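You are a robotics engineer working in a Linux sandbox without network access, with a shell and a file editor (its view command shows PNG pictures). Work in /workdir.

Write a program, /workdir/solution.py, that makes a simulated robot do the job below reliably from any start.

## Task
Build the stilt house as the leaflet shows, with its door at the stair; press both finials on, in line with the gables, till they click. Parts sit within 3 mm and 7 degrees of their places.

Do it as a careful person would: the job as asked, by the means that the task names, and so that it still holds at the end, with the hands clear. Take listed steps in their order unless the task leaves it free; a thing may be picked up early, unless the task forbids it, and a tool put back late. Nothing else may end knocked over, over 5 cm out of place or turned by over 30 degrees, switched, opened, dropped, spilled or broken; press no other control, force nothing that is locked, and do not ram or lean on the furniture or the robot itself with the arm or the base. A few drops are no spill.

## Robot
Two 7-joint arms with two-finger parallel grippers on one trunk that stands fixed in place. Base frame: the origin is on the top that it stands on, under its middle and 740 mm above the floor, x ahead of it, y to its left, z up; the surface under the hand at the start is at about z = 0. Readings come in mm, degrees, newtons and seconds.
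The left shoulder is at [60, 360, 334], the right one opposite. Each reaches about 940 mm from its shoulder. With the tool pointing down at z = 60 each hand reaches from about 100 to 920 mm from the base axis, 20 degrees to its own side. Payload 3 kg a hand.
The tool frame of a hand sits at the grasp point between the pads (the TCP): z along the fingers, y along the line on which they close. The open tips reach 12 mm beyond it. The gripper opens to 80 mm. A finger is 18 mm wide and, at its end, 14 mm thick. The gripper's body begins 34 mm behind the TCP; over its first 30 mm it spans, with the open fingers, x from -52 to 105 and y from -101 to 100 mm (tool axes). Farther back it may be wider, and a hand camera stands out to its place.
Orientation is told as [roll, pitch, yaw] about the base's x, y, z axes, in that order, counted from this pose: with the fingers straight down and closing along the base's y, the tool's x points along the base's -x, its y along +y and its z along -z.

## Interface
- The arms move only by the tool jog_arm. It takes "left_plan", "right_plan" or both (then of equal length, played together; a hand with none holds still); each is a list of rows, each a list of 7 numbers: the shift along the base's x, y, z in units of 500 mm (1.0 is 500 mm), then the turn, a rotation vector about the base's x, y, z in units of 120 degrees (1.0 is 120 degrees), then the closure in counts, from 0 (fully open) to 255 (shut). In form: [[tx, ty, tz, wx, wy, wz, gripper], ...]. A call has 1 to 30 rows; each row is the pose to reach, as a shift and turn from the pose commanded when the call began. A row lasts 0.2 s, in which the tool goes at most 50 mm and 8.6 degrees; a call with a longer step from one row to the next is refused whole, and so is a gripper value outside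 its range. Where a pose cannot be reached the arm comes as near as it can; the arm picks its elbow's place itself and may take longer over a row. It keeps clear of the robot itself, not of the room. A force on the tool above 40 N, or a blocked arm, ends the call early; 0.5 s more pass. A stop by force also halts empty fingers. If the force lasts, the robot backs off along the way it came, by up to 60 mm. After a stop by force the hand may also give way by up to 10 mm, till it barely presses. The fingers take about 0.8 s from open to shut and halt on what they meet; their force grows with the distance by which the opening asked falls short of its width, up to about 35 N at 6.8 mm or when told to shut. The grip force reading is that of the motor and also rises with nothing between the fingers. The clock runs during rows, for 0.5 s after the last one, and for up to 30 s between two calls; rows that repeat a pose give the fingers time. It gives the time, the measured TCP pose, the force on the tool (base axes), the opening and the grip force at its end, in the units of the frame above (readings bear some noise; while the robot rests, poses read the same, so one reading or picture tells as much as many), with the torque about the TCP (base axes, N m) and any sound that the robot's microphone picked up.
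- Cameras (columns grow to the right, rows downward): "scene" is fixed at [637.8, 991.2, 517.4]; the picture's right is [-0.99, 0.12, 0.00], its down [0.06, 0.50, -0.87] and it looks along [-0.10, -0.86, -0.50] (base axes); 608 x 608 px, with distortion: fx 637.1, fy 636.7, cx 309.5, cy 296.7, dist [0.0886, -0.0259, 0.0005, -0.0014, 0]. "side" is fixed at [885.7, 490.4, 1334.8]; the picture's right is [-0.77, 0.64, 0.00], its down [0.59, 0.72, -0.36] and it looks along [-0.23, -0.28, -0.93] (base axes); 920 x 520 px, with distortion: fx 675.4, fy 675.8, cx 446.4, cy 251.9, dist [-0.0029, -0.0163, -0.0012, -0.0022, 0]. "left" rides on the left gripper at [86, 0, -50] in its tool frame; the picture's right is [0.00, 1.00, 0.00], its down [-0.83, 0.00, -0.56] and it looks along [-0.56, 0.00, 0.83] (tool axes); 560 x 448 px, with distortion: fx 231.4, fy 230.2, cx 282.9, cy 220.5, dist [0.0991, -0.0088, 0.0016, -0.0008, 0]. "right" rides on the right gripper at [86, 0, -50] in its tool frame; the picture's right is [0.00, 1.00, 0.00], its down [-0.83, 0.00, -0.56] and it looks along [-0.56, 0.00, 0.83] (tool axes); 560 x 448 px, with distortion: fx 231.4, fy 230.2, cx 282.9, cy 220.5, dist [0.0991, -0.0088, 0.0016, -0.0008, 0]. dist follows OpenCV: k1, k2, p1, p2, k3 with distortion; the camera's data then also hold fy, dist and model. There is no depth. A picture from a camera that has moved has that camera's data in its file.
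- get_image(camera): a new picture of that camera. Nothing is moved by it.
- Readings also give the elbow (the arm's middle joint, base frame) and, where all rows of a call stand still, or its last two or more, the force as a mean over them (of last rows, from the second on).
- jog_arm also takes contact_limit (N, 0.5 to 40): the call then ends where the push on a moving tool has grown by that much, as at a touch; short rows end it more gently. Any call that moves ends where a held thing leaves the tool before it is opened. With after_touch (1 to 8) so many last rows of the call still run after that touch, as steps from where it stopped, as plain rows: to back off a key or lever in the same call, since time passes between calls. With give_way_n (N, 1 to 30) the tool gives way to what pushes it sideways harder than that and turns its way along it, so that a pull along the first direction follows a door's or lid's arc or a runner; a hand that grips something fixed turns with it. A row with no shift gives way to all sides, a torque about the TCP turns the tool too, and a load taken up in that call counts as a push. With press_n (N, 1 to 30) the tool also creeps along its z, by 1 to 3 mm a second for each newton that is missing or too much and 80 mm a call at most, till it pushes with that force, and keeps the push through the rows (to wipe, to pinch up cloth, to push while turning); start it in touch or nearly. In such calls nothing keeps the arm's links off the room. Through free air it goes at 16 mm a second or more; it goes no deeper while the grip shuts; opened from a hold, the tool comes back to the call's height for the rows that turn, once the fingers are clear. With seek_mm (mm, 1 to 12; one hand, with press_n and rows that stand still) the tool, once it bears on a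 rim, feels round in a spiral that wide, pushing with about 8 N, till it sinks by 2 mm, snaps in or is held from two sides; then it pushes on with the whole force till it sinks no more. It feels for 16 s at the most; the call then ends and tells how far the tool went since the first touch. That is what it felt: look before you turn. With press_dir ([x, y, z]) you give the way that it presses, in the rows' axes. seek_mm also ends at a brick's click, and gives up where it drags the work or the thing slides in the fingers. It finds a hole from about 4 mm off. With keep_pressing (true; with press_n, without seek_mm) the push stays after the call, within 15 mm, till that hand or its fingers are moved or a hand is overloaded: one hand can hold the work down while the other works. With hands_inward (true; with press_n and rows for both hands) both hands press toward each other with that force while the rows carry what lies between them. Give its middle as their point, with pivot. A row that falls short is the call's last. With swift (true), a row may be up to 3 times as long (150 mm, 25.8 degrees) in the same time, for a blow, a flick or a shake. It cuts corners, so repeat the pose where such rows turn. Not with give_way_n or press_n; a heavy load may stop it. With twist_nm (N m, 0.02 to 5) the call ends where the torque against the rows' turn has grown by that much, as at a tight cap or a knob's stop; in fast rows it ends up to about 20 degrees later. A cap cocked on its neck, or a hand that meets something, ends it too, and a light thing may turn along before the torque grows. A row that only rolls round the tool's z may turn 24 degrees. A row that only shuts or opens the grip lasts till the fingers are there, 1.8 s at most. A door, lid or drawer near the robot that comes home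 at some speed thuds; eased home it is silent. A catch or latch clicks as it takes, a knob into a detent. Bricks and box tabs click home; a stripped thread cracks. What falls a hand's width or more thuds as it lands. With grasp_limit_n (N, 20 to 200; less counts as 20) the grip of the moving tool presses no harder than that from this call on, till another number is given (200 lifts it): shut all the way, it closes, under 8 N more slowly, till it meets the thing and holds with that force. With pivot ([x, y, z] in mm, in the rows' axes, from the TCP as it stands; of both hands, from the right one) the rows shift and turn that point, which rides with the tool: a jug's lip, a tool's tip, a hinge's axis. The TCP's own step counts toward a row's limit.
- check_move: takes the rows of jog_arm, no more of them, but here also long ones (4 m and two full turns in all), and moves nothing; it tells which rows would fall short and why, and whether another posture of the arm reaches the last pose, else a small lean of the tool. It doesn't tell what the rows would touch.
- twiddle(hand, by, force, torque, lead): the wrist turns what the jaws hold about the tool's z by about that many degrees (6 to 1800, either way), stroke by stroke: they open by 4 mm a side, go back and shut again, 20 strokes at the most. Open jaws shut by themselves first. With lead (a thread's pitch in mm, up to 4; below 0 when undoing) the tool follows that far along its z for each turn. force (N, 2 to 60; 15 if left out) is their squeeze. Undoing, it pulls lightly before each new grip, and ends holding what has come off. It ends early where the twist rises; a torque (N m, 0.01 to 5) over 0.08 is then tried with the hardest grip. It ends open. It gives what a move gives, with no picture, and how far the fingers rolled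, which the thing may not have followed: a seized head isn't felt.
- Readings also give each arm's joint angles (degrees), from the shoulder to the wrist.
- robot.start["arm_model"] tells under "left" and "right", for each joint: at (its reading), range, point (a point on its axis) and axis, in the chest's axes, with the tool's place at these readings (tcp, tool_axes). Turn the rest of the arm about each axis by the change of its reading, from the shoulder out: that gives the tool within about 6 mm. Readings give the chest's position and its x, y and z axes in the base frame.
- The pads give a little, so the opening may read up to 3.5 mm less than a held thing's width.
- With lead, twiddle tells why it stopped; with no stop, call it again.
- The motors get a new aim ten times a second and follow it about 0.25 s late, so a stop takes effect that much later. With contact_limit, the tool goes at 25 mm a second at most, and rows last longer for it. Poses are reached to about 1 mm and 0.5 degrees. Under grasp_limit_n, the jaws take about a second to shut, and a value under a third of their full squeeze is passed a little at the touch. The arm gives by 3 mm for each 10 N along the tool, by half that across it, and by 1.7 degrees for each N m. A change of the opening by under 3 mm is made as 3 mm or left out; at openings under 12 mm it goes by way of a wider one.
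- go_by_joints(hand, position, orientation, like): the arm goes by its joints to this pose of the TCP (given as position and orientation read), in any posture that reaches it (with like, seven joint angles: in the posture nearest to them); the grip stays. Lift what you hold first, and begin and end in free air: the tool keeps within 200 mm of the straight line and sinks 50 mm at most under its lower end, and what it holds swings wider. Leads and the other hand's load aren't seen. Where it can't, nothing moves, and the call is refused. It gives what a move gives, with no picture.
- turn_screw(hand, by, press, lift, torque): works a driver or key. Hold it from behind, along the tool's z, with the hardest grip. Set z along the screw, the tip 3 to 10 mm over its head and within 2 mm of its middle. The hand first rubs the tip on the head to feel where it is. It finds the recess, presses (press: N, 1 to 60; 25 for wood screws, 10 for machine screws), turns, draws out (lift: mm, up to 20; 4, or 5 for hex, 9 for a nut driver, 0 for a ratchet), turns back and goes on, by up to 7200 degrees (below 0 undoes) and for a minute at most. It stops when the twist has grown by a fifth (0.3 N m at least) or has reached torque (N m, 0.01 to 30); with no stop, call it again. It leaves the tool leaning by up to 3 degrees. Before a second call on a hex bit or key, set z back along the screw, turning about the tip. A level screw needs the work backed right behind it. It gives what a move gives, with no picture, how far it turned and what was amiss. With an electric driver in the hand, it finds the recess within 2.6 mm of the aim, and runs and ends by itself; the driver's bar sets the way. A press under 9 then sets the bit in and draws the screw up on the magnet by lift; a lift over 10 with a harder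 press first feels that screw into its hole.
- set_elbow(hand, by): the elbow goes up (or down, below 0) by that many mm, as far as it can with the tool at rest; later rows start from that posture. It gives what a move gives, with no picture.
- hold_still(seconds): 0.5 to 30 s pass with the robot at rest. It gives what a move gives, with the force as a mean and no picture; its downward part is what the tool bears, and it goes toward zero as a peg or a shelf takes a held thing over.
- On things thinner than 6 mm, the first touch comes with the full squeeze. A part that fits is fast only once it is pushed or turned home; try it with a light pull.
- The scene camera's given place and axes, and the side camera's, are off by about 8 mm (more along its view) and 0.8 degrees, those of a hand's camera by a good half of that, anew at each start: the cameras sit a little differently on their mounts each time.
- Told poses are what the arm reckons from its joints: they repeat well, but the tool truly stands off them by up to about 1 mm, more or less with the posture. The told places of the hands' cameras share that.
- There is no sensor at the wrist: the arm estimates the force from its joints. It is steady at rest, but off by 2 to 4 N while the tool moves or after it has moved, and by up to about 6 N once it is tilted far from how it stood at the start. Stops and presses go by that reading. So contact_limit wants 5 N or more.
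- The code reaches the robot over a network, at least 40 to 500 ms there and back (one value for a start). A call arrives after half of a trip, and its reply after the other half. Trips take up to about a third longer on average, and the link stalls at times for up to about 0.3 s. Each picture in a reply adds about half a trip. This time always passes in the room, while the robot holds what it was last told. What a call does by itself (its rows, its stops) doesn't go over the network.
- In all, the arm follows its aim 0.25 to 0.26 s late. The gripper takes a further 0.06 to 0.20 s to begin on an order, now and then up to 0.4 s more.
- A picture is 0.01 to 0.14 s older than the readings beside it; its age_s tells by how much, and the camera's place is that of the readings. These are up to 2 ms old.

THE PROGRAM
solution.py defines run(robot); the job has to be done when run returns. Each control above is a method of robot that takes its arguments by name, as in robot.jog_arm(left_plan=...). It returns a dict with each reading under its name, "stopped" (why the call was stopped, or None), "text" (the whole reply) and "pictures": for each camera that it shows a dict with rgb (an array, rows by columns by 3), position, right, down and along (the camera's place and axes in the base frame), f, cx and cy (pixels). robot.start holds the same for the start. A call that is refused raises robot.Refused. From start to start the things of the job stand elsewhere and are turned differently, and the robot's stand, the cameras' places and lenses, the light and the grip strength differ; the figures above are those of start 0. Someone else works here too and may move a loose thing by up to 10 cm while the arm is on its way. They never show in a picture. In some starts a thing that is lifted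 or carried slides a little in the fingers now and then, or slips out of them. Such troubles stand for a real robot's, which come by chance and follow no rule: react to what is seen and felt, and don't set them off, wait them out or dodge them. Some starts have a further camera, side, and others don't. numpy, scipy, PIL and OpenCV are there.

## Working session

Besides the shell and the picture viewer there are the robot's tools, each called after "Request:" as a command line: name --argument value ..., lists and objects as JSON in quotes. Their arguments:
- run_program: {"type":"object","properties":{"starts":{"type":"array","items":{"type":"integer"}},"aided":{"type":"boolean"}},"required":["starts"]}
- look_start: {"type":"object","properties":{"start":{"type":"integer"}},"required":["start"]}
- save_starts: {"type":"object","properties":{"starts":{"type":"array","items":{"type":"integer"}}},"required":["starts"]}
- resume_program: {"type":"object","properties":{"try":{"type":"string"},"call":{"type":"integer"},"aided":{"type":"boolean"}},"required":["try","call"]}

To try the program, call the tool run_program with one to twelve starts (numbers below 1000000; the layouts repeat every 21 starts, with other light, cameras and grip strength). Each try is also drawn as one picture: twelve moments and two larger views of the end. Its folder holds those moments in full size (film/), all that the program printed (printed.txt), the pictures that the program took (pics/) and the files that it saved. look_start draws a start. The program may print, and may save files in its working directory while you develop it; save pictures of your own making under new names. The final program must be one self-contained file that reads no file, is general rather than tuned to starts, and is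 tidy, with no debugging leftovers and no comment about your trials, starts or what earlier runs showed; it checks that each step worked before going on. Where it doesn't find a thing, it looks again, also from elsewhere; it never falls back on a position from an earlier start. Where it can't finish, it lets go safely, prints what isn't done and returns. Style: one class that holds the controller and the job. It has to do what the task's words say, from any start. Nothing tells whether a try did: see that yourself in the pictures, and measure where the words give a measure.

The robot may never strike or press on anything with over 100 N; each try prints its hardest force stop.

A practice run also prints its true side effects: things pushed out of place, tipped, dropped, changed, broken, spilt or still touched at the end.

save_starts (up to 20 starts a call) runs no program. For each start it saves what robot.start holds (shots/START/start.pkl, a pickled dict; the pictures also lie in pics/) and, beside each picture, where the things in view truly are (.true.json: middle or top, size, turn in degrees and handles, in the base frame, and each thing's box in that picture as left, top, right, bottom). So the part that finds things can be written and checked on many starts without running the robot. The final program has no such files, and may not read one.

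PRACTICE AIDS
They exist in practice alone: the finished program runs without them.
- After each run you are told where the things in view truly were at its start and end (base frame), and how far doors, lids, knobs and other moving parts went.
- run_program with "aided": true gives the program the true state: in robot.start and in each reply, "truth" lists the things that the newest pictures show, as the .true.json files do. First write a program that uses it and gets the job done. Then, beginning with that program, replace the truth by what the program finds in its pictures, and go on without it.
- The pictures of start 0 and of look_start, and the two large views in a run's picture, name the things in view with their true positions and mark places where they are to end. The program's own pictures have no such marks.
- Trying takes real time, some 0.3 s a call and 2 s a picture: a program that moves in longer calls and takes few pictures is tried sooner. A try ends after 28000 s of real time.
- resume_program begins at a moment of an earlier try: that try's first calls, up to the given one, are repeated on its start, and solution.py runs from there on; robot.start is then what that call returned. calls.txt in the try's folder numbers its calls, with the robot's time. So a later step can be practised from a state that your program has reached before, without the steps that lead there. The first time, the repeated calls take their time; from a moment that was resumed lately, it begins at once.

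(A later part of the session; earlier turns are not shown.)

```bash
cd /workdir; cat src/p6_search.py src/p7_room.py
```

```text
    # ------------------------------------------------------------------ finding things

    def balance_white(self, view):
        """Takes the colour that the table has in a camera as its white."""
        grid = np.mgrid[250:700:12, -400:650:12, 0:1].reshape(3, -1).T.astype(float)
        pixels = self.project(view, self.carry(inv(self.camera(view)), grid))
        x, y = pixels[self.in_picture(view, pixels)].astype(int).T
        colours = view.image[y, x] + 1
        view.arm.white = np.median(colours / colours[:, 1:2], axis=0).astype(np.float32)

    def maps(self, view):
        """Where a picture has each colour, and edges in eight directions; coarse and fine."""
        if view.maps is None:
            if view.arm.white is None:
                self.balance_white(view)
            hue, saturation, value = cv2.split(
                cv2.cvtColor(view.image / view.arm.white, cv2.COLOR_RGB2HSV))
            hue, brightness = (hue + 60) % 360 - 60, value / np.percentile(value, 80)
            tints = [(low <= hue) & (hue <= high) & (pale <= saturation) & (saturation <= deep)
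                     & (brightness <= most) for low, high, pale, deep, most in self.TINTS.values()]
            smooth = cv2.GaussianBlur(view.image, (0, 0), 0.7) * 150 / np.median(value)
            down, right = np.gradient(smooth, axis=(0, 1))
            slopes = np.array([norm(right * np.sin(angle) - down * np.cos(angle), axis=2)
                               for angle in np.arange(8, dtype=np.float32) * np.pi / 8])
            edges = np.clip((slopes - 0.7 * np.roll(slopes, 4, axis=0) - 2) / 7, 0, 1)
            view.tints, view.relief = np.array(tints), edges.max(axis=0) > 0.5
            tints = np.array(tints, np.float32)
            view.maps = [(np.uint8(255 * uniform_filter(tints, (1, size, size)).clip(0, 1)),
                          np.uint8(255 * uniform_filter(maximum_filter(edges, (1, size - 2, size - 2)),
                                                        (1, size, size)).clip(0, 1)))
                         for size in (7, 3)]
        return view.maps

    def rays(self, view, pixels):
        """The directions of pixels in the base frame, one unit deep."""
        flat = (pixels - view.centre) / view.focus
        flat = cv2.undistortPoints(flat[:, None], np.eye(3), view.lens)[:, 0]
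        return np.column_stack([flat, np.ones(len(flat))]) @ self.camera(view)[:3, :3].T

    def depths(self, view, things):
        """A coarse map of the depth at which the robot or a known thing is seen."""
        height, width = view.image.shape[:2]
        grid = np.mgrid[:height:self.DEPTH_GRID, :width:self.DEPTH_GRID] + self.DEPTH_GRID / 2
        ends = self.camera(view)[:3, 3] + 2000 * self.rays(view, grid.reshape(2, -1).T[:, ::-1])
        return 2000 * self.sight(view, ends, things).reshape(grid.shape[1:])

    def guesses(self, shape, rests, view, count):
        """Poses that bring some spot of a shape onto some unexplained pixel of its colour."""
        self.maps(view)
        colour = self.COLOURS.index(shape.colour)
        alike = [thing for thing in self.things if shape.colour == "grey"
                 or colour in thing.shape.colours or thing.kind in ("leaflet", "roof", "gable")]
        free = ~maximum_filter(np.isfinite(self.depths(view, alike)), 3)
        cue = view.tints[colour] & (view.relief if shape.colour == "grey" else True)
        y, x = np.nonzero(cue)
        pixels = np.column_stack([x, y])[free[y // self.DEPTH_GRID, x // self.DEPTH_GRID]]
        if len(pixels) < 5:
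            return np.zeros((0, 4, 4))
        rays = self.rays(view, self.random.choice(pixels, count).astype(float))
        poses = self.pose(turn=np.outer(self.random.uniform(0, 360, count), (0, 0, 1)))
        poses = poses @ self.random.choice(rests, count)
        spots = self.random.choice(shape.skin[shape.colours == colour, :3], count)
        spots = np.einsum("nij,nj->ni", poses[:, :3, :3], spots) + poses[:, :3, 3]
        origin = self.camera(view)[:3, 3]
        lengths = (spots[:, 2] - origin[2]) / rays[:, 2]
        poses[:, :3, 3] += origin + rays * lengths[:, None] - spots
        return poses[lengths > 0]

    def sample(self, view, depths, seen, points):
        """Pixel columns and rows of a shape's points at many poses, and which of them are in sight."""
        points = (seen[:, :3, :3] @ points.T + seen[:, :3, 3:]).transpose(0, 2, 1)
        pixels = self.project(view, points)
        inside = self.in_picture(view, pixels)
        x, y = (np.round(pixels[..., k] * inside).astype(int) for k in (0, 1))
        inside &= depths[y // self.DEPTH_GRID, x // self.DEPTH_GRID] > points[..., 2] - 4
        return x, y, inside, points

    def scores(self, shape, poses, views, depths, level):
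        """How well the colours and the edges of the pictures suit a shape at each of many poses."""
        skin, colours = np.float32(shape.skin[:60 + 60 * level]), shape.colours[:60 + 60 * level]
        edges = np.float32(shape.edges[:100 + 250 * level])
        groups = (colours[:, None] == np.unique(colours)).astype(float)
        tint, tinted, edge, edged = 0, 0, 0, 0
        for view, depth in zip(views, depths):
            tint_map, edge_map = self.maps(view)[level]
            seen = np.float32(inv(self.camera(view)) @ poses)
            origins = inv(seen)[:, :3, 3]
            x, y, inside, _ = self.sample(view, depth, seen, skin[:, :3])
            inside &= self.facing(skin[:, :3], skin[:, 3:], origins) > 0.2
            tint += (tint_map[colours, y, x] * inside) @ groups / 255
            tinted += inside @ groups
            x, y, inside, points = self.sample(view, depth, seen, edges[:, :3])
            inside &= self.shown(edges, origins)
            along = seen[:, :3, :3] @ edges[:, 3:6].T
            right, down = (along[:, k] * points[..., 2] - along[:, 2] * points[..., k] for k in (0, 1))
            direction = np.round(np.arctan2(down, right) * 8 / np.pi).astype(int)
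            edge += (edge_map[direction % 8, y, x] * inside).sum(axis=1) / 255
            edged += inside.sum(axis=1)
        return (tint / (tinted + 2)).mean(axis=1) * edge / (edged + 0.08 * len(edges))

    def alike(self, shape, pose, poses):
        """Which of the poses are about the same as the first."""
        shifts = norm((poses - pose)[:, :3] @ np.append(shape.middle, 1), axis=1)
        return (shifts < 4 + 0.08 * shape.radius) & (norm((poses - pose)[:, :3, :3], axis=(1, 2)) < 0.7)

    def best_poses(self, shape, poses, scores, count):
        best, scores = [], scores.copy()
        while len(best) < count and scores.max() > 0:
            best.append(poses[scores.argmax()])
            scores[self.alike(shape, best[-1], poses)] = 0
        return np.array(best).reshape(-1, 4, 4)

    def narrow_down(self, shape, poses, views, things, spread, brood=40):
        """The few best of many poses, after trying others about them within a shrinking spread."""
        depths = [self.depths(view, things) for view in views]
        for level, count, scale in ((0, 30, 1), (0, 20, 0.6), (0, 12, 0.35), (1, 8, 0.17), (1, 4, 0)):
            if len(poses):
                scores = np.concatenate([self.scores(shape, part, views, depths, level)
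                                         for part in np.array_split(poses, len(poses) // 500 + 1)])
                poses = self.best_poses(shape, poses, scores, count)
            if len(poses) and scale:
                middles = np.repeat(poses @ self.pose(shape.middle), brood, axis=0)
                poses = np.vstack([poses, self.scattered(middles, spread * scale) @ self.pose(-shape.middle)])
        return poses

    def scattered(self, poses, spread):
        changes = self.random.normal(size=(len(poses), 6)) @ spread.T
        return self.moved(poses, changes[:, :3], changes[:, 3:])

    def merit(self, thing, views):
        """How well a thing's edges and colours show where it is taken to be, from 0 to 1."""
        others = [thing] + self.without(self.things, [thing])
        shape, hits, total, matches, counts = thing.shape, 0, 10, 0, 0
        skin, colours = shape.skin[:200], shape.colours[:200]
        groups = (colours[:, None] == np.unique(colours)).astype(float)
        for view in views:
            _, pixels, normals, weights = self.visible_edges(view, thing, others)
            if len(pixels) < 5:
                continue
            gaps, strengths = self.nearest_edge(view, pixels, normals, 2)
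            hits += weights @ (np.clip((strengths - 3) / 6, 0, 1) * np.exp(-(gaps / 0.9) ** 2))
            total += weights.sum()
            points = self.carry(thing.pose, skin[:, :3])
            pixels = self.project(view, self.carry(inv(self.camera(view)), points))
            origin = (inv(thing.pose) @ self.camera(view))[:3, 3]
            inside = self.in_picture(view, pixels) & (self.sight(view, points, others) > 1)
            inside &= self.facing(skin[:, :3], skin[:, 3:], origin) > 0.3
            x, y = np.round(pixels * inside[:, None]).astype(int).T
            self.maps(view)
            matches += (view.tints[colours, y, x] & inside) @ groups
            counts += inside @ groups
        return hits / total * np.mean((matches + 1) / (counts + 2))

    def on_level(self, shift, turn):
        """The spread of a thing that lies on a level top."""
        return self.spread((shift, shift, 0.4), (0.1, 0.1, turn))

    @staticmethod
    def on_table(places):
        return (places[:, 0] > 80) & (places[:, 0] < 900) & (abs(places[:, 1] - 150) < 620)

    def may_lie(self, thing):
        """Whether a thing would rest on something without reaching into anything."""
        others, shape = self.without(self.things, [thing]), thing.shape
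        points = self.carry(thing.pose, shape.skin[:200, :3] - 2 * shape.skin[:200, 3:])
        lowest = self.carry(thing.pose, shape.corners)[:, 2].min()
        if lowest < -4 or any(self.covered(each.shape.planes, self.carry(inv(each.pose), points)).mean() > 0.22
                              for each in others):
            return False
        below = self.carry(self.raised(thing.pose, -6), shape.cloud.T)
        return lowest < 17 or any(self.covered(each.shape.planes, self.carry(inv(each.pose), below)).any()
                                  for each in others)

    def find(self, kind, views, rests, near=None, level=True):
        """The best thing of a kind that the views show and that is not known yet, with its merit.

        It lies in one of the rests, exactly so if level; near is a place and a distance from it.
        """
        shape, best, best_merit = self.shapes[kind], None, 0
        poses = np.vstack([self.guesses(shape, rests, view, 2500 if level else 7000) for view in views])
        places = poses[:, :3] @ np.append(shape.middle, 1)
        poses = poses[norm(places[:, :2] - near[0][:2], axis=1) < near[1] if near else self.on_table(places)]
        turn = min(20, 500 / shape.radius)
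        spread = self.spread((7, 7, 0), (0, 0, turn)) if level else self.spread(6, 1.3 * turn)
        for pose in self.narrow_down(shape, poses, views, self.things, spread, 40 if level else 120):
            thing = self.make_thing(kind, pose)
            self.fit(views, [([thing], self.on_level(3, 6) if level else self.spread(3, 6))], (3, 2, 2, 1.5))
            merit = self.merit(thing, views) if self.may_lie(thing) else 0
            if merit > best_merit:
                best, best_merit = thing, merit
        return best, best_merit

    def search_about(self, thing, views, pivot, spread, slack):
        """Moves a thing to where the views show it best, and tells its merit there.

        It is sought within a spread about a pivot's pose, and then fitted within the slack.
        """
        start, best = thing.pose, (-1, None)
        poses = self.scattered(np.repeat(pivot[None], 900, axis=0), spread) @ inv(pivot) @ start
        others = self.without(self.things, [thing])
        found = self.narrow_down(thing.shape, poses, views, others, spread * 0.3)
        for bonus, pose in zip((1.1, 1, 1, 1), (start, *found)):
            thing.pose = pose
            self.fit([self.changed(view, play=0) for view in views], [([thing], slack)])
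            best = max(best, (bonus * self.merit(thing, views), thing.pose), key=lambda each: each[0])
        thing.pose = best[1]
        return best[0]
    # ------------------------------------------------------------------ keeping clear

    def standing(self, *left_out):
        """The known things that no hand holds."""
        return self.without(self.things, [*left_out, *(arm.load for arm in self.arms.values())])

    @staticmethod
    def box_distances(boxes, points):
        """The distance of each column of points from the nearest of some boxes."""
        outside = np.maximum(boxes[:, 0, :, None] - points, points - boxes[:, 1, :, None])
        return np.sqrt((np.maximum(outside, 0) ** 2).sum(axis=1).min(axis=0))

    def box_gap(self, boxes, pose, things, most=25.0):
        """How far boxes in a pose's frame are from some things."""
        inverse = inv(pose)
        for thing in things:
            seen, doubt = inverse @ thing.pose, 8 if thing.kind == "leaflet" else 0
            middle = self.carry(seen, thing.shape.middle)
            reach = abs(seen[:3, :3]) @ thing.shape.half + most + doubt
            near = ((boxes[:, 0] < middle + reach) & (boxes[:, 1] > middle - reach)).all(axis=1)
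            if most > 0 and near.any():
                points = np.float32(seen[:3, :3]) @ thing.shape.cloud + np.float32(seen[:3, 3:])
                most = min(most, self.box_distances(np.float32(boxes[near]), points).min() - doubt)
        return most

    @staticmethod
    def least(boxes, pose, axis):
        """The least coordinate along one of the base's axes of boxes in a pose's frame."""
        return (boxes * pose[axis, :3]).min(axis=1).sum(axis=1).min() + pose[axis, 3]

    def hand_gap(self, tool, opening, things, most=25.0):
        """How far a hand is from things, from the shoulders' columns and from what lies behind."""
        boxes, feet = self.hand_boxes(opening), self.feet
        columns = self.box_distances(boxes, self.carry(inv(tool), feet[:, :3]).T) - feet[:, 3]
        if self.least(boxes[:2], tool, 2) < 1:
            return 0
        gap = min(self.least(boxes[2:], tool, 2), self.least(boxes, tool, 0), columns.min() - 8)
        return self.box_gap(boxes, tool, things, min(gap, most))

    def load_gap(self, shape, pose, things):
        box = np.array([[shape.middle - shape.half, shape.middle + shape.half]])
        return min(self.carry(pose, shape.corners)[:, 2].min(), self.box_gap(box, pose, things))

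    def link_gap(self, arm, things):
        """How far an arm's links are from the table and from things."""
        balls = self.link_balls(arm)
        gap = (balls[:, 2] - balls[:, 3]).min()
        for thing in things:
            reach = norm(balls[:, :3] - self.middle(thing), axis=1) - thing.shape.radius
            near = balls[reach - balls[:, 3] < 25]
            if len(near):
                points = self.carry(thing.pose, thing.shape.cloud.T[::3])
                gap = min(gap, (cdist(near[:, :3], points) - near[:, 3:]).min() - 5)
        return gap

    def gap_between(self, arm, other):
        first, second = self.arm_balls(arm), self.arm_balls(other)
        return (cdist(first[:, :3], second[:, :3]) - first[:, 3:] - second[:, 3]).min()

    def gap_to_things(self, arm, things):
        """How far an arm with its hand and load is from things."""
        gaps = [self.hand_gap(arm.tool, arm.opening, things), self.link_gap(arm, things)]
        if arm.load:
            gaps.append(self.load_gap(arm.load.shape, arm.tool @ arm.grasp, things))
        return min(gaps)

    def gap(self, arm):
        """How far an arm with its hand and load is from all else."""
        return min(self.gap_to_things(arm, self.standing()), self.gap_between(arm, self.other(arm)))

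    @staticmethod
    def leeway(arm, joints):
        """How far the joint nearest to a limit is from it."""
        return abs(arm.limits - joints[:, None]).min()

    def stance(self, arm, tool, **changes):
        """An arm as it would stand with its tool at a pose, or None if it does not reach it."""
        shift, turn = self.difference(arm.tool, tool)
        near = arm.load and norm(shift) < 120 and norm(turn) < 20
        joints = self.solve(arm, tool, arm.joints, 15) if near else self.posture_for(arm, tool)
        if joints is None or self.leeway(arm, joints) < (2.5 if near else 5):
            return None
        if not near and abs(arm.limits[6] - joints[6]).min() < 14:
            return None
        return self.changed(arm, tool=tool, joints=joints, **changes)

    def following(self, arm, poses):
        """An arm as it would stand at each of these poses in turn, as far as it gets."""
        joints, least = arm.joints, min(2.3, self.leeway(arm, arm.joints))
        for pose in poses:
            joints = self.solve(arm, pose, joints)
            if joints is None or self.leeway(arm, joints) < least:
                return
            yield self.changed(arm, tool=pose, joints=joints)

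    def follow(self, arm, poses):
        """An arm's stances at all these poses, or None if it falls short."""
        stances = list(self.following(arm, poses))
        return stances if len(stances) == len(poses) else None

    def porches(self, stance):
        """Poses by way of which a tool may come or go: straight above, or upright and well out."""
        tool, shoulder = stance.tool, stance.points[0, :2]
        out = tool[:2, 3] - shoulder
        place = (*(shoulder + self.unit(out) * np.clip(norm(out), 400, 600)), tool[2, 3])
        upright = self.pose(place, (0, 0, self.twist(self.TOOL_DOWN, tool))) @ self.TOOL_DOWN
        for height in (170, 240, 310, 390):
            above, beside = (self.raised(pose, max(0, height - pose[2, 3])) for pose in (tool, upright))
            yield from ([above], [above, beside], [beside])

    def clear_run(self, start, poses, gap):
        """An arm's stances at these poses for as long as it stays clear by a measure."""
        slack = gap(start) - 1
        return list(itertools.takewhile(
            lambda each: gap(each) > min(self.TRAVEL_GAP - 3, slack + 0.2 * norm(each.tool - start.tool)),
            self.following(start, poses)))

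    def leg(self, start, corners, gap):
        """Stances a row apart on a clear way through corners, resting at each; or None."""
        stances = [start]
        for corner in corners:
            last = stances[-1]
            if not np.allclose(last.tool, corner, atol=0.01):
                poses = self.arc(last, last.tool, corner, self.twist(last.tool, corner))
                way = self.clear_run(last, poses, gap)
                if len(way) < len(poses):
                    return None
                stances += way + way[-1:]
        return stances

    def may_swing(self, stance, joints):
        """Whether an arm has room to change into another posture with its tool where it is."""
        count = int(abs(joints - stance.joints).max() / 8) + 2
        for passing in np.linspace(stance.joints, joints, count):
            tool = self.chain(stance, passing)[0]
            if (norm((tool - stance.tool)[:, 3]) > 120 or
                    self.gap(self.changed(stance, tool=tool, joints=passing)) < self.TRAVEL_GAP + 6):
                return False
        return stance.tool[2, 3] > 160

    def crossing(self, leaving, coming):
        """The legs that join a way out to a way in, which is given from its end; or None.

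        The arm's posture drifts as it goes. So the way between is followed from both its ends,
        and where they meet the arm changes from the one posture into the other.
        """
        here, there = leaving[-1], coming[-1]
        twist = self.twist(here.tool, there.tool)
        for turn in (twist, twist - 360 * np.sign(twist)):
            poses = [here.tool] + self.arc(here, here.tool, there.tool, turn)
            ahead = self.clear_run(here, poses, self.gap)
            behind = self.clear_run(there, poses[::-1], self.gap)
            shared = range(len(poses) - len(behind), len(ahead))
            for k in sorted({shared[n * (len(shared) - 1) // 2] for n in range(3) if shared}):
                first = leaving + ahead[:k + 1]
                second = behind[:len(poses) - k][::-1] + coming[::-1]
                drift = abs(first[-1].joints - second[0].joints).max()
                if drift < min(14, self.leeway(there, coming[0].joints) - 2):
                    return [first + second[1:]]
                if drift < 150 and self.may_swing(first[-1], second[0].joints):
                    return [first, second]
        return None

    def route(self, arm, goal):
        """A clear way to a stance, as legs of stances with a change of posture between; or None."""
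        ends = (arm, self.changed(arm, tool=goal.tool, joints=goal.joints))
        if self.gap(ends[1]) < 8:
            return None
        porches = [[[]] + list(self.porches(end)) for end in ends]
        way = functools.cache(lambda end, k: self.leg(ends[end], porches[end][k], self.gap))
        pairs = itertools.product(*(range(len(each)) for each in porches))
        pairs = sorted(pairs, key=lambda pair: max(pair) + 2 * abs(pair[0] - pair[1]))
        usable = ((way(0, out), way(1, back)) for out, back in pairs if way(0, out) and way(1, back))
        return next(filter(None, itertools.starmap(self.crossing, itertools.islice(usable, 25))), None)

    def try_travel(self, arm, goal):
        """Takes an arm to a stance if there is a clear way. Tells whether it got there."""
        legs = goal and self.route(arm, goal)
        return bool(legs) and all(
            (leg is legs[0] or self.change_posture(arm, leg[0].joints))
            and self.jog(arm, self.without_rest(arm, [each.tool for each in leg])) for leg in legs)

    @staticmethod
    def without_rest(arm, poses):
        """Poses without those at their start where the tool already is."""
        return list(itertools.dropwhile(lambda pose: np.allclose(pose, arm.tool, atol=0.01), poses))

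    def park(self, arm):
        """Takes an arm up and out to its own side."""
        side = np.sign(arm.points[0, 1])
        return any(self.try_travel(arm, self.stance(arm, self.pose((x, side * y, 320)) @ self.TOOL_DOWN))
                   for x, y in ((480, 440), (420, 540), (560, 380)))

    def travel(self, arm, goal):
        """Takes an arm to a stance, after sending the other arm aside if need be."""
        for aside in (None, self.other(arm), arm, self.other(arm)):
            if aside:
                self.park(aside)
            if self.try_travel(arm, goal):
                return
        raise RuntimeError(f"the {arm.name} hand finds no way")
```

```bash
cd /workdir; cat src/p8_plan.py src/p90_stock.py
```

```text
    # ------------------------------------------------------------------ choosing grips

    def grasps(self, shape):
        """The ways to hold a part: its pose in the tool frame, the width and a cost for each."""
        if shape.grasps is None:
            shape.grasps = []
            part = Record(kind="part", shape=shape, pose=np.eye(4))
            first, _, usual, _ = shape.pinches[0]
            for point, axis, width, backs in shape.pinches:
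                pinch = self.pose(point)
                across = np.array((0, 1, 0) if axis[2] else (0, 0, -1))
                pinch[:3, :3] = np.transpose([np.cross(axis, across), axis, across])
                for angle, flip, back in itertools.product(range(0, 360, 10), (0, 180), backs):
                    tool = pinch @ self.pose(turn=(0, angle, 0)) @ self.pose((0, 0, -back), (0, 0, flip))
                    if all(self.box_gap(self.hand_boxes(width + slack), tool, [part], 3) > gap
                           for slack, gap in ((6, 2), (1, 0.3))):
                        cost = back + 0.3 * norm(np.subtract(point, first)) + 2 * (width - usual)
                        shape.grasps.append(Record(pose=inv(tool), width=width, cost=cost))
        return shape.grasps

    def room_at(self, thing, pose, grasp, slacks, least):
        """A cost for how tight it is to come down on a part at a pose, and the best opening."""
        tool, things = pose @ inv(grasp.pose), self.standing(thing)
        part, best = self.changed(thing, pose=pose), (np.inf, None)
        for slack in slacks:
            opening, gap = min(grasp.width + 2 * slack, self.FULL_OPENING), np.inf
            for passing in (self.raised(tool, height) for height in (0, 12, 30, 60)):
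                gap = min(gap, self.hand_gap(passing, opening, things, most=10))
                if gap < least:
                    break
                if self.box_gap(self.hand_boxes(opening), passing, [part], most=2) < least:
                    break
            else:
                best = min(best, (max(0, 9 - gap) ** 2 + 1.5 * (slacks[-1] - slack), opening))
            if gap < least:
                break
        if best[1] and self.free_share(self.carry(tool, self.CAMERA_PLACE),
                                       self.middle(part)[None], things)[0] < 1:
            return best[0] + 25, best[1]
        return best

    def access(self, arm, thing, pose, grasp, opening):
        """An arm's stances at a part with this pose and clear above it, or None if it has none."""
        tool, things = pose @ inv(grasp.pose), self.standing(thing)
        stance = self.stance(arm, tool, opening=opening, load=thing, grasp=grasp.pose)
        if not stance:
            return None
        for rise in range(30, 200, 10):
            top = self.raised(tool, rise)
            if min(self.hand_gap(top, opening, things + [self.changed(thing, pose=pose)]),
                   self.load_gap(thing.shape, top @ grasp.pose, things)) >= self.TRAVEL_GAP:
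                break
        way = self.follow(stance, self.line(tool, top))
        if not way or min(self.link_gap(each, things) for each in [stance] + way) < self.TRAVEL_GAP:
            return None
        gap = functools.partial(self.gap_to_things, things=things)
        if not any(self.leg(way[-1], corners, gap) for corners in self.porches(way[-1])):
            return None
        return Record(low=stance, top=way[-1], rise=rise)

    def awkwardness(self, arm, tool):
        """A cost for a pose that grows with its lean and turn, and across the robot's middle."""
        return (self.lean(tool, (0, 0, -1)) ** 1.5 / 8 + 0.02 * abs(self.twist(self.TOOL_DOWN, tool))
                + 0.15 * max(0, -tool[1, 3] * np.sign(arm.points[0, 1])))

    def holder(self, thing):
        return next((arm for arm in self.arms.values() if arm.load is thing), None)

    def move_options(self, thing, goals, grasps):
        """Arms, grips and goals for moving a part, each with a cost that leaves the room aside."""
        holder = self.holder(thing)
        if holder:
            grasps = [Record(pose=holder.grasp, width=holder.width, cost=0)]
        for arm, grasp in itertools.product([holder] if holder else self.arms.values(), grasps):
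            tool = thing.pose @ inv(grasp.pose)
            if holder or self.lean(tool, (0, 0, -1)) < 65:
                cost = grasp.cost + self.awkwardness(arm, tool)
                for index, goal in enumerate(goals):
                    end = goal @ inv(grasp.pose)
                    if self.lean(end, (0, 0, -1)) < 95:
                        yield cost + self.awkwardness(arm, end), arm, grasp, index

    def plan_move(self, thing, goals, grasps=None, dearest=np.inf, known=None):
        """An arm, a grip and one of the goals that suit each other, with room to spare, or None.

        The cheapest options are checked first for room, which adds to their cost, then for reach.
        What is worked out on the way is kept in known.
        """
        options = list(self.move_options(thing, goals, grasps or self.grasps(thing.shape)))
        held, known = self.holder(thing) is not None, {} if known is None else known

        def once(key, method, *arguments):
            if key not in known:
                known[key] = method(*arguments)
            return known[key]

        queue = [(cost, number, None) for number, (cost, *_) in enumerate(options)]
        heapq.heapify(queue)
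        while queue and queue[0][0] < dearest:
            cost, number, openings = heapq.heappop(queue)
            _, arm, grasp, index = options[number]
            ends, found = [(goals[index], (3, 5, 8)), (thing.pose, (4, 7, 10))][:2 - held], []
            for pose, slacks in ends:
                key = slacks, (pose @ inv(grasp.pose) + 0.013).round(1).tobytes()
                if openings is None:
                    found.append(once(key, self.room_at, thing, pose, grasp, slacks, 0.5 if held else 2))
                    cost += found[-1][0]
                else:
                    found.append(once((key, arm.name), self.access, arm, thing, pose, grasp,
                                      openings[len(found)]))
                if cost == np.inf or not found[-1]:
                    break
            else:
                if openings is not None:
                    return Record(arm=arm, grasp=grasp, index=index, cost=cost,
                                  pick=found[-1], place=found[0])
                heapq.heappush(queue, (cost, number, [opening for _, opening in found]))
        return None

    def free_spots(self, thing):
        """A few spots on the table with room about them for a part, the handiest first."""
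        spots = np.mgrid[330:720:30, -300:600:30].reshape(2, -1).T.astype(float)
        spots = spots[(spots @ self.table[:, :2].T + self.table[:, 2]).max(axis=1) < 15]
        others = np.vstack([self.carry(each.pose, each.shape.cloud.T[::5])[:, :2]
                            for each in self.standing(thing)])
        room = cdist(spots, others).min(axis=1) - thing.shape.radius
        from_house = norm(spots - self.board.pose[:2, 3], axis=1) - thing.shape.radius
        costs = (0.2 * abs(spots[:, 0] - 540) + 0.05 * abs(spots[:, 1] - 350)
                 - np.minimum(room, 80) - 0.7 * np.minimum(from_house, 290))
        best = []
        for spot in spots[room > 10][np.argsort(costs[room > 10])]:
            if len(best) < 3 and all(norm(spot - other) > 70 for other in best):
                best.append(spot)
        return best

    def lying_poses(self, thing, spot, rests):
        """A part at a spot in each of these rests, turned every way."""
        poses = [self.spun(yaw) @ rest for rest in rests for yaw in range(0, 360, 30)]
        return [self.moved(pose, (*(spot - self.carry(pose, thing.shape.middle)[:2]), 0)) for pose in poses]

    @contextlib.contextmanager
    def supposing(self, thing, pose):
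        """Takes a part to lie at another pose for a while."""
        holder, start, thing.pose = self.holder(thing), thing.pose, pose
        if holder:
            holder.load = None
        yield
        thing.pose = start
        if holder:
            holder.load = thing

    def plan_aside(self, thing, suits=lambda: True):
        """A move that lays a part at a free spot where it suits, with its pose there; or None."""
        known = {}
        for spot in self.free_spots(thing):
            poses = self.lying_poses(thing, spot, self.first_rests(thing.kind))
            while poses and (plan := self.plan_move(thing, poses, known=known)):
                plan.pose = poses.pop(plan.index)
                with self.supposing(thing, plan.pose):
                    if suits():
                        return plan
        return None

    # ------------------------------------------------------------------ the watching hand

    def watch_worth(self, watcher, worker, thing):
        """How much a watching camera adds to what the working hand's own camera sees of a part."""
        view = self.imagined_view(watcher, worker)
        weights = self.visible_edges(view, thing, [thing] + self.standing())[3]
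        rays = self.unit(np.array([self.camera(view)[:3, 3], self.carry(worker.tool, self.CAMERA_PLACE)])
                         - self.middle(thing))
        return weights.sum() * norm(np.cross(*rays)) / norm(self.camera(view)[:3, 3] - self.middle(thing))

    def post_watcher(self, thing, access, height, *others):
        """Takes the other hand to where it sees a part that is held that high over a low stance.

        It keeps clear of the working arm's stances in that access and in the others.
        """
        worker = self.changed(access.low, tool=self.raised(access.low.tool, height))
        thing = self.changed(thing, pose=worker.tool @ worker.grasp)
        stances = [stance for each in (access, *others) for stance in (each.low, each.top)]
        watcher, posts = self.other(worker), []
        side = np.sign(watcher.points[0, 1])
        tools = [self.view_pose(self.middle(thing), distance, -side * heading, dip)
                 for heading in range(-10, 191, 20) for distance in (250, 300, 370, 450)
                 for dip in (12, 28, 42)]
        for stance in [watcher] + [self.stance(watcher, tool) for tool in tools]:
            if (stance and abs(stance.joints[4]) < 110 and min(self.gap_between(stance, each) for each in stances) > 30
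                    and self.hand_gap(stance.tool, stance.opening, self.standing()) > 20
                    and self.link_gap(stance, self.standing()) > 20):
                worth = self.watch_worth(stance, worker, thing)
                posts.append((worth * (1.5 if stance is watcher else 1), stance))
        for _, stance in sorted(posts, key=lambda post: -post[0])[:8]:
            if self.try_travel(watcher, stance):
                return
        self.park(watcher)
    # ------------------------------------------------------------------ taking stock

    def look_from(self, arm, target, distance, heading, dip):
        """A view of a point from there, or None if the hand does not get there."""
        stance = self.stance(arm, self.view_pose(target, distance, heading, dip))
        return self.look(arm) if self.try_travel(arm, stance) else None

    def look_over(self, hand):
        """Views from high up of a hand's side of the table."""
        views = [self.look_from(self.arms[hand], *outlook) for outlook in self.OUTLOOKS[hand]]
        return [view for view in views if view]

    def look_about(self, place, distance, dip, count):
        """Views of a place from some sides, by the nearer hand as far as it gets there."""
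        views, taken = [], []
        for arm in sorted(self.arms.values(), key=lambda each: norm(each.points[0] - place)):
            if len(views) < count and not arm.load:
                self.keep_away(self.other(arm), place)
                side = np.sign(arm.points[0, 1])
                for heading in -side * np.array([0, 80, 160, -70, 120, 40, -35, 200]):
                    if len(views) < count and all(abs((heading - each + 180) % 360 - 180) > 35 for each in taken):
                        if view := self.look_from(arm, place, distance, heading, dip):
                            views.append(view)
                            taken.append(heading)
        return views

    def keep_away(self, arm, place):
        """Parks an arm that stands near a place."""
        balls = self.arm_balls(arm)
        if (norm(balls[:, :2] - place[:2], axis=1) - balls[:, 3]).min() < 170:
            self.park(arm)

    def first_rests(self, kind):
        """How a part is laid out for the job."""
        heights = {"stilt": 6, "gable": 16, "window wall": 16, "door wall": 16, "finial": 8}
        return self.pose([(0, 0, heights.get(kind, 0))], (0, 90 * (kind == "finial"), 0))

    def fallen_rests(self, shape, count=2000):
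        """Many ways in which a part may lie: on any side or aslant, on the table or on things."""
        hull = ConvexHull(shape.corners)
        slants = self.random.normal(size=(count, 3)) * self.random.choice((1e-3, 0.15, 0.6), (count, 1))
        downs = self.unit(hull.equations[self.some_faces(hull, count), :3] + slants)
        poses = self.pose(turn=self.unit(np.cross(downs, (0, 0, -1))) * np.degrees(np.arccos(-downs[:, 2:])))
        poses[:, 2, 3] = (self.random.choice((0, 0, 0, 0, 8, 17, 17, 17, 45, 74), count)
                          - (poses[:, 2, :3] @ shape.corners.T).min(axis=1))
        return poses

    def discover(self, kind, views):
        """Finds a thing as it is laid out; if the views do not show it, it is sought in more."""
        for more in (None, "left", "right"):
            views = views + (self.look_over(more) if more else [])
            thing, merit = self.find(kind, views, self.first_rests(kind))
            if merit > (0.1 if kind == "board" else 0.25):
                self.things.append(thing)
                return thing
        raise RuntimeError(f"no {kind} is seen")

    def add_rack(self, kind):
        """Puts a rack under the row of parts that stand in it."""
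        places = np.array([thing.pose[:2, 3] for thing in self.things if thing.kind in self.RACKS[kind]])
        x, y = np.linalg.svd(places - places.mean(axis=0))[2][0]
        pose = self.pose((*places.mean(axis=0), 0), (0, 0, np.degrees(np.arctan2(y, x))))
        self.things.append(self.make_thing(kind, pose))

    def calibrate(self, views, things, reaches):
        """Finds how both cameras sit on their mounts from things that many views share."""
        for view in views:
            view.play = 0.3
        groups = [([thing], self.on_level(4, 4)) for thing in things]
        self.fit(views, groups, reaches, eyes=list(self.arms.values()))

    def calibrate_roughly(self, views):
        """Turns each view so that it shows the board in its place, and calibrates from that."""
        pose, aligned = self.board.pose, []
        for view in views:
            merit = self.search_about(self.board, [view], pose, self.spread(10, (0, 0, 2)),
                                      self.spread(5, 1))
            if merit > 0.45:
                camera = self.camera(view)
                view.offset = inv(camera) @ pose @ inv(self.board.pose) @ camera
                aligned.append(view)
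            self.board.pose = pose
        self.calibrate(aligned, [self.board], (2, 3, 2, 2))

    def tell_walls_apart(self, views):
        """Swaps the two walls if the views suit that better."""
        walls = [thing for thing in self.things if thing.kind in ("window wall", "door wall")]
        merits = []
        for _ in range(2):
            walls[0].pose, walls[1].pose = walls[1].pose, walls[0].pose
            merits.append(sum(self.merit(wall, views) for wall in walls))
        if merits[0] > merits[1]:
            walls[0].pose, walls[1].pose = walls[1].pose, walls[0].pose

    def take_stock(self):
        """Finds the board, the leaflet and all parts, and calibrates both cameras on them."""
        sides = {hand: self.look_over(hand) for hand in ("right", "left")}
        views = sides["right"] + sides["left"]
        self.board = self.discover("board", views)
        self.calibrate_roughly(views)
        self.discover("leaflet", views)
        for rack, kinds in self.RACKS.items():
            for kind in kinds:
                self.discover(kind, sides["right"])
            self.add_rack(rack)
        self.tell_walls_apart(sides["right"])
        for kind in ("roof", "floor", "jar", "finial", "finial", "stair"):
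            self.discover(kind, sides["left"])
        for arm in self.arms.values():
            side = np.sign(arm.points[0, 1])
            near = (self.look_from(arm, self.middle(self.board), 240, -side * heading, dip)
                    for heading, dip in ((160, 75), (80, 55), (0, 70)))
            views += [view for view in near if view]
            self.park(arm)
        parts = [thing for thing in self.things if thing.kind != "leaflet"]
        self.calibrate(views, parts, (4, 3, 2, 1.5, 1.5))
        self.table = ConvexHull([self.middle(thing)[:2] for thing in parts]).equations

    # ------------------------------------------------------------------ finding a part again

    def best_place(self, thing, views, distance):
        """Where the views best show a missing part: where it was, shifted, or fallen; with the merit."""
        near, same = (self.middle(thing), distance), self.changed(thing)
        merit = self.search_about(same, views, same.pose, self.spread(2, 3), self.spread(1.5, 2))
        found = [(same, merit)]
        rests = np.array([self.first_rests(thing.kind)[0], thing.pose])
        for level in (True, False):
            if max(merit for _, merit in found) < 0.6:
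                found.append(self.find(thing.kind, views, rests, near, level))
            rests = self.fallen_rests(thing.shape)
        return max(found, key=lambda each: each[1])

    def seek(self, thing):
        """Looks for a missing part about its last place, in ever wider rings. Returns the close views."""
        place, views = np.append(self.middle(thing)[:2], 40), []
        for distance, dip, ring in ((270, 65, 200), (330, 48, 300), (420, 75, 900)):
            views += self.look_about(place, distance, dip, 3)
            found, merit = self.best_place(thing, views, ring) if views else (None, 0)
            if merit > 0.2:
                self.things.append(found)
                close = self.look_about(self.middle(found), 150 + thing.shape.radius, 60, 2)
                self.things.pop()
                found, merit = self.best_place(found, close + views[-3:], 40)
                if merit > self.LEAST_MERIT:
                    thing.pose = found.pose
                    return close + views
        raise RuntimeError(f"the {thing.kind} is not found again")

    def check_things(self, things, views):
        """Measures things anew in views that show them; those that are not there go missing."""
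        for thing in things:
            if sum(self.visible_edges(view, thing, self.things)[3].sum() for view in views) > 60:
                seen = self.changed(thing)
                self.things = self.without(self.things, [thing])
                merit = self.search_about(seen, views, seen.pose, self.spread(1.5, 2), self.spread(1.5, 2))
                self.things.append(thing)
                shift, turn = self.difference(thing.pose, seen.pose)
                if merit < 0.2 or (merit > 0.4 and (norm(shift) > 2.5 or norm(turn) > 6)):
                    self.miss(thing)

    def miss(self, thing):
        if self.holder(thing):
            self.holder(thing).load = None
        self.things = self.without(self.things, [thing])
        self.missing.append(thing)
        thing.seat = None

    def find_missing(self):
        """Finds all missing parts again, and checks what lies round about them."""
        for arm in self.arms.values():
            if self.missing and not arm.load:
                self.back_off(arm)
        checked = []
        while self.missing:
            thing, start = self.missing[0], self.missing[0].pose
            views = self.seek(thing)
            if thing is self.board:
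                for part in self.house()[1:]:
                    part.pose = thing.pose @ inv(start) @ part.pose
            self.things.append(self.missing.pop(0))
            self.settle(thing)
            checked.append(thing)
            near = [each for each in self.without(self.standing(), checked) if each.kind not in self.FIXTURES
                    and norm(self.middle(each) - self.middle(thing)) < 120 + each.shape.radius]
            self.check_things(near, views)
            checked += near

    def back_off(self, arm):
        """Takes a low hand straight up, if it is free to go."""
        way = self.leg(arm, [self.raised(arm.tool, max(0, 170 - arm.tool[2, 3]))], self.gap)
        if way:
            self.jog(arm, [stance.tool for stance in way[1:]])
```

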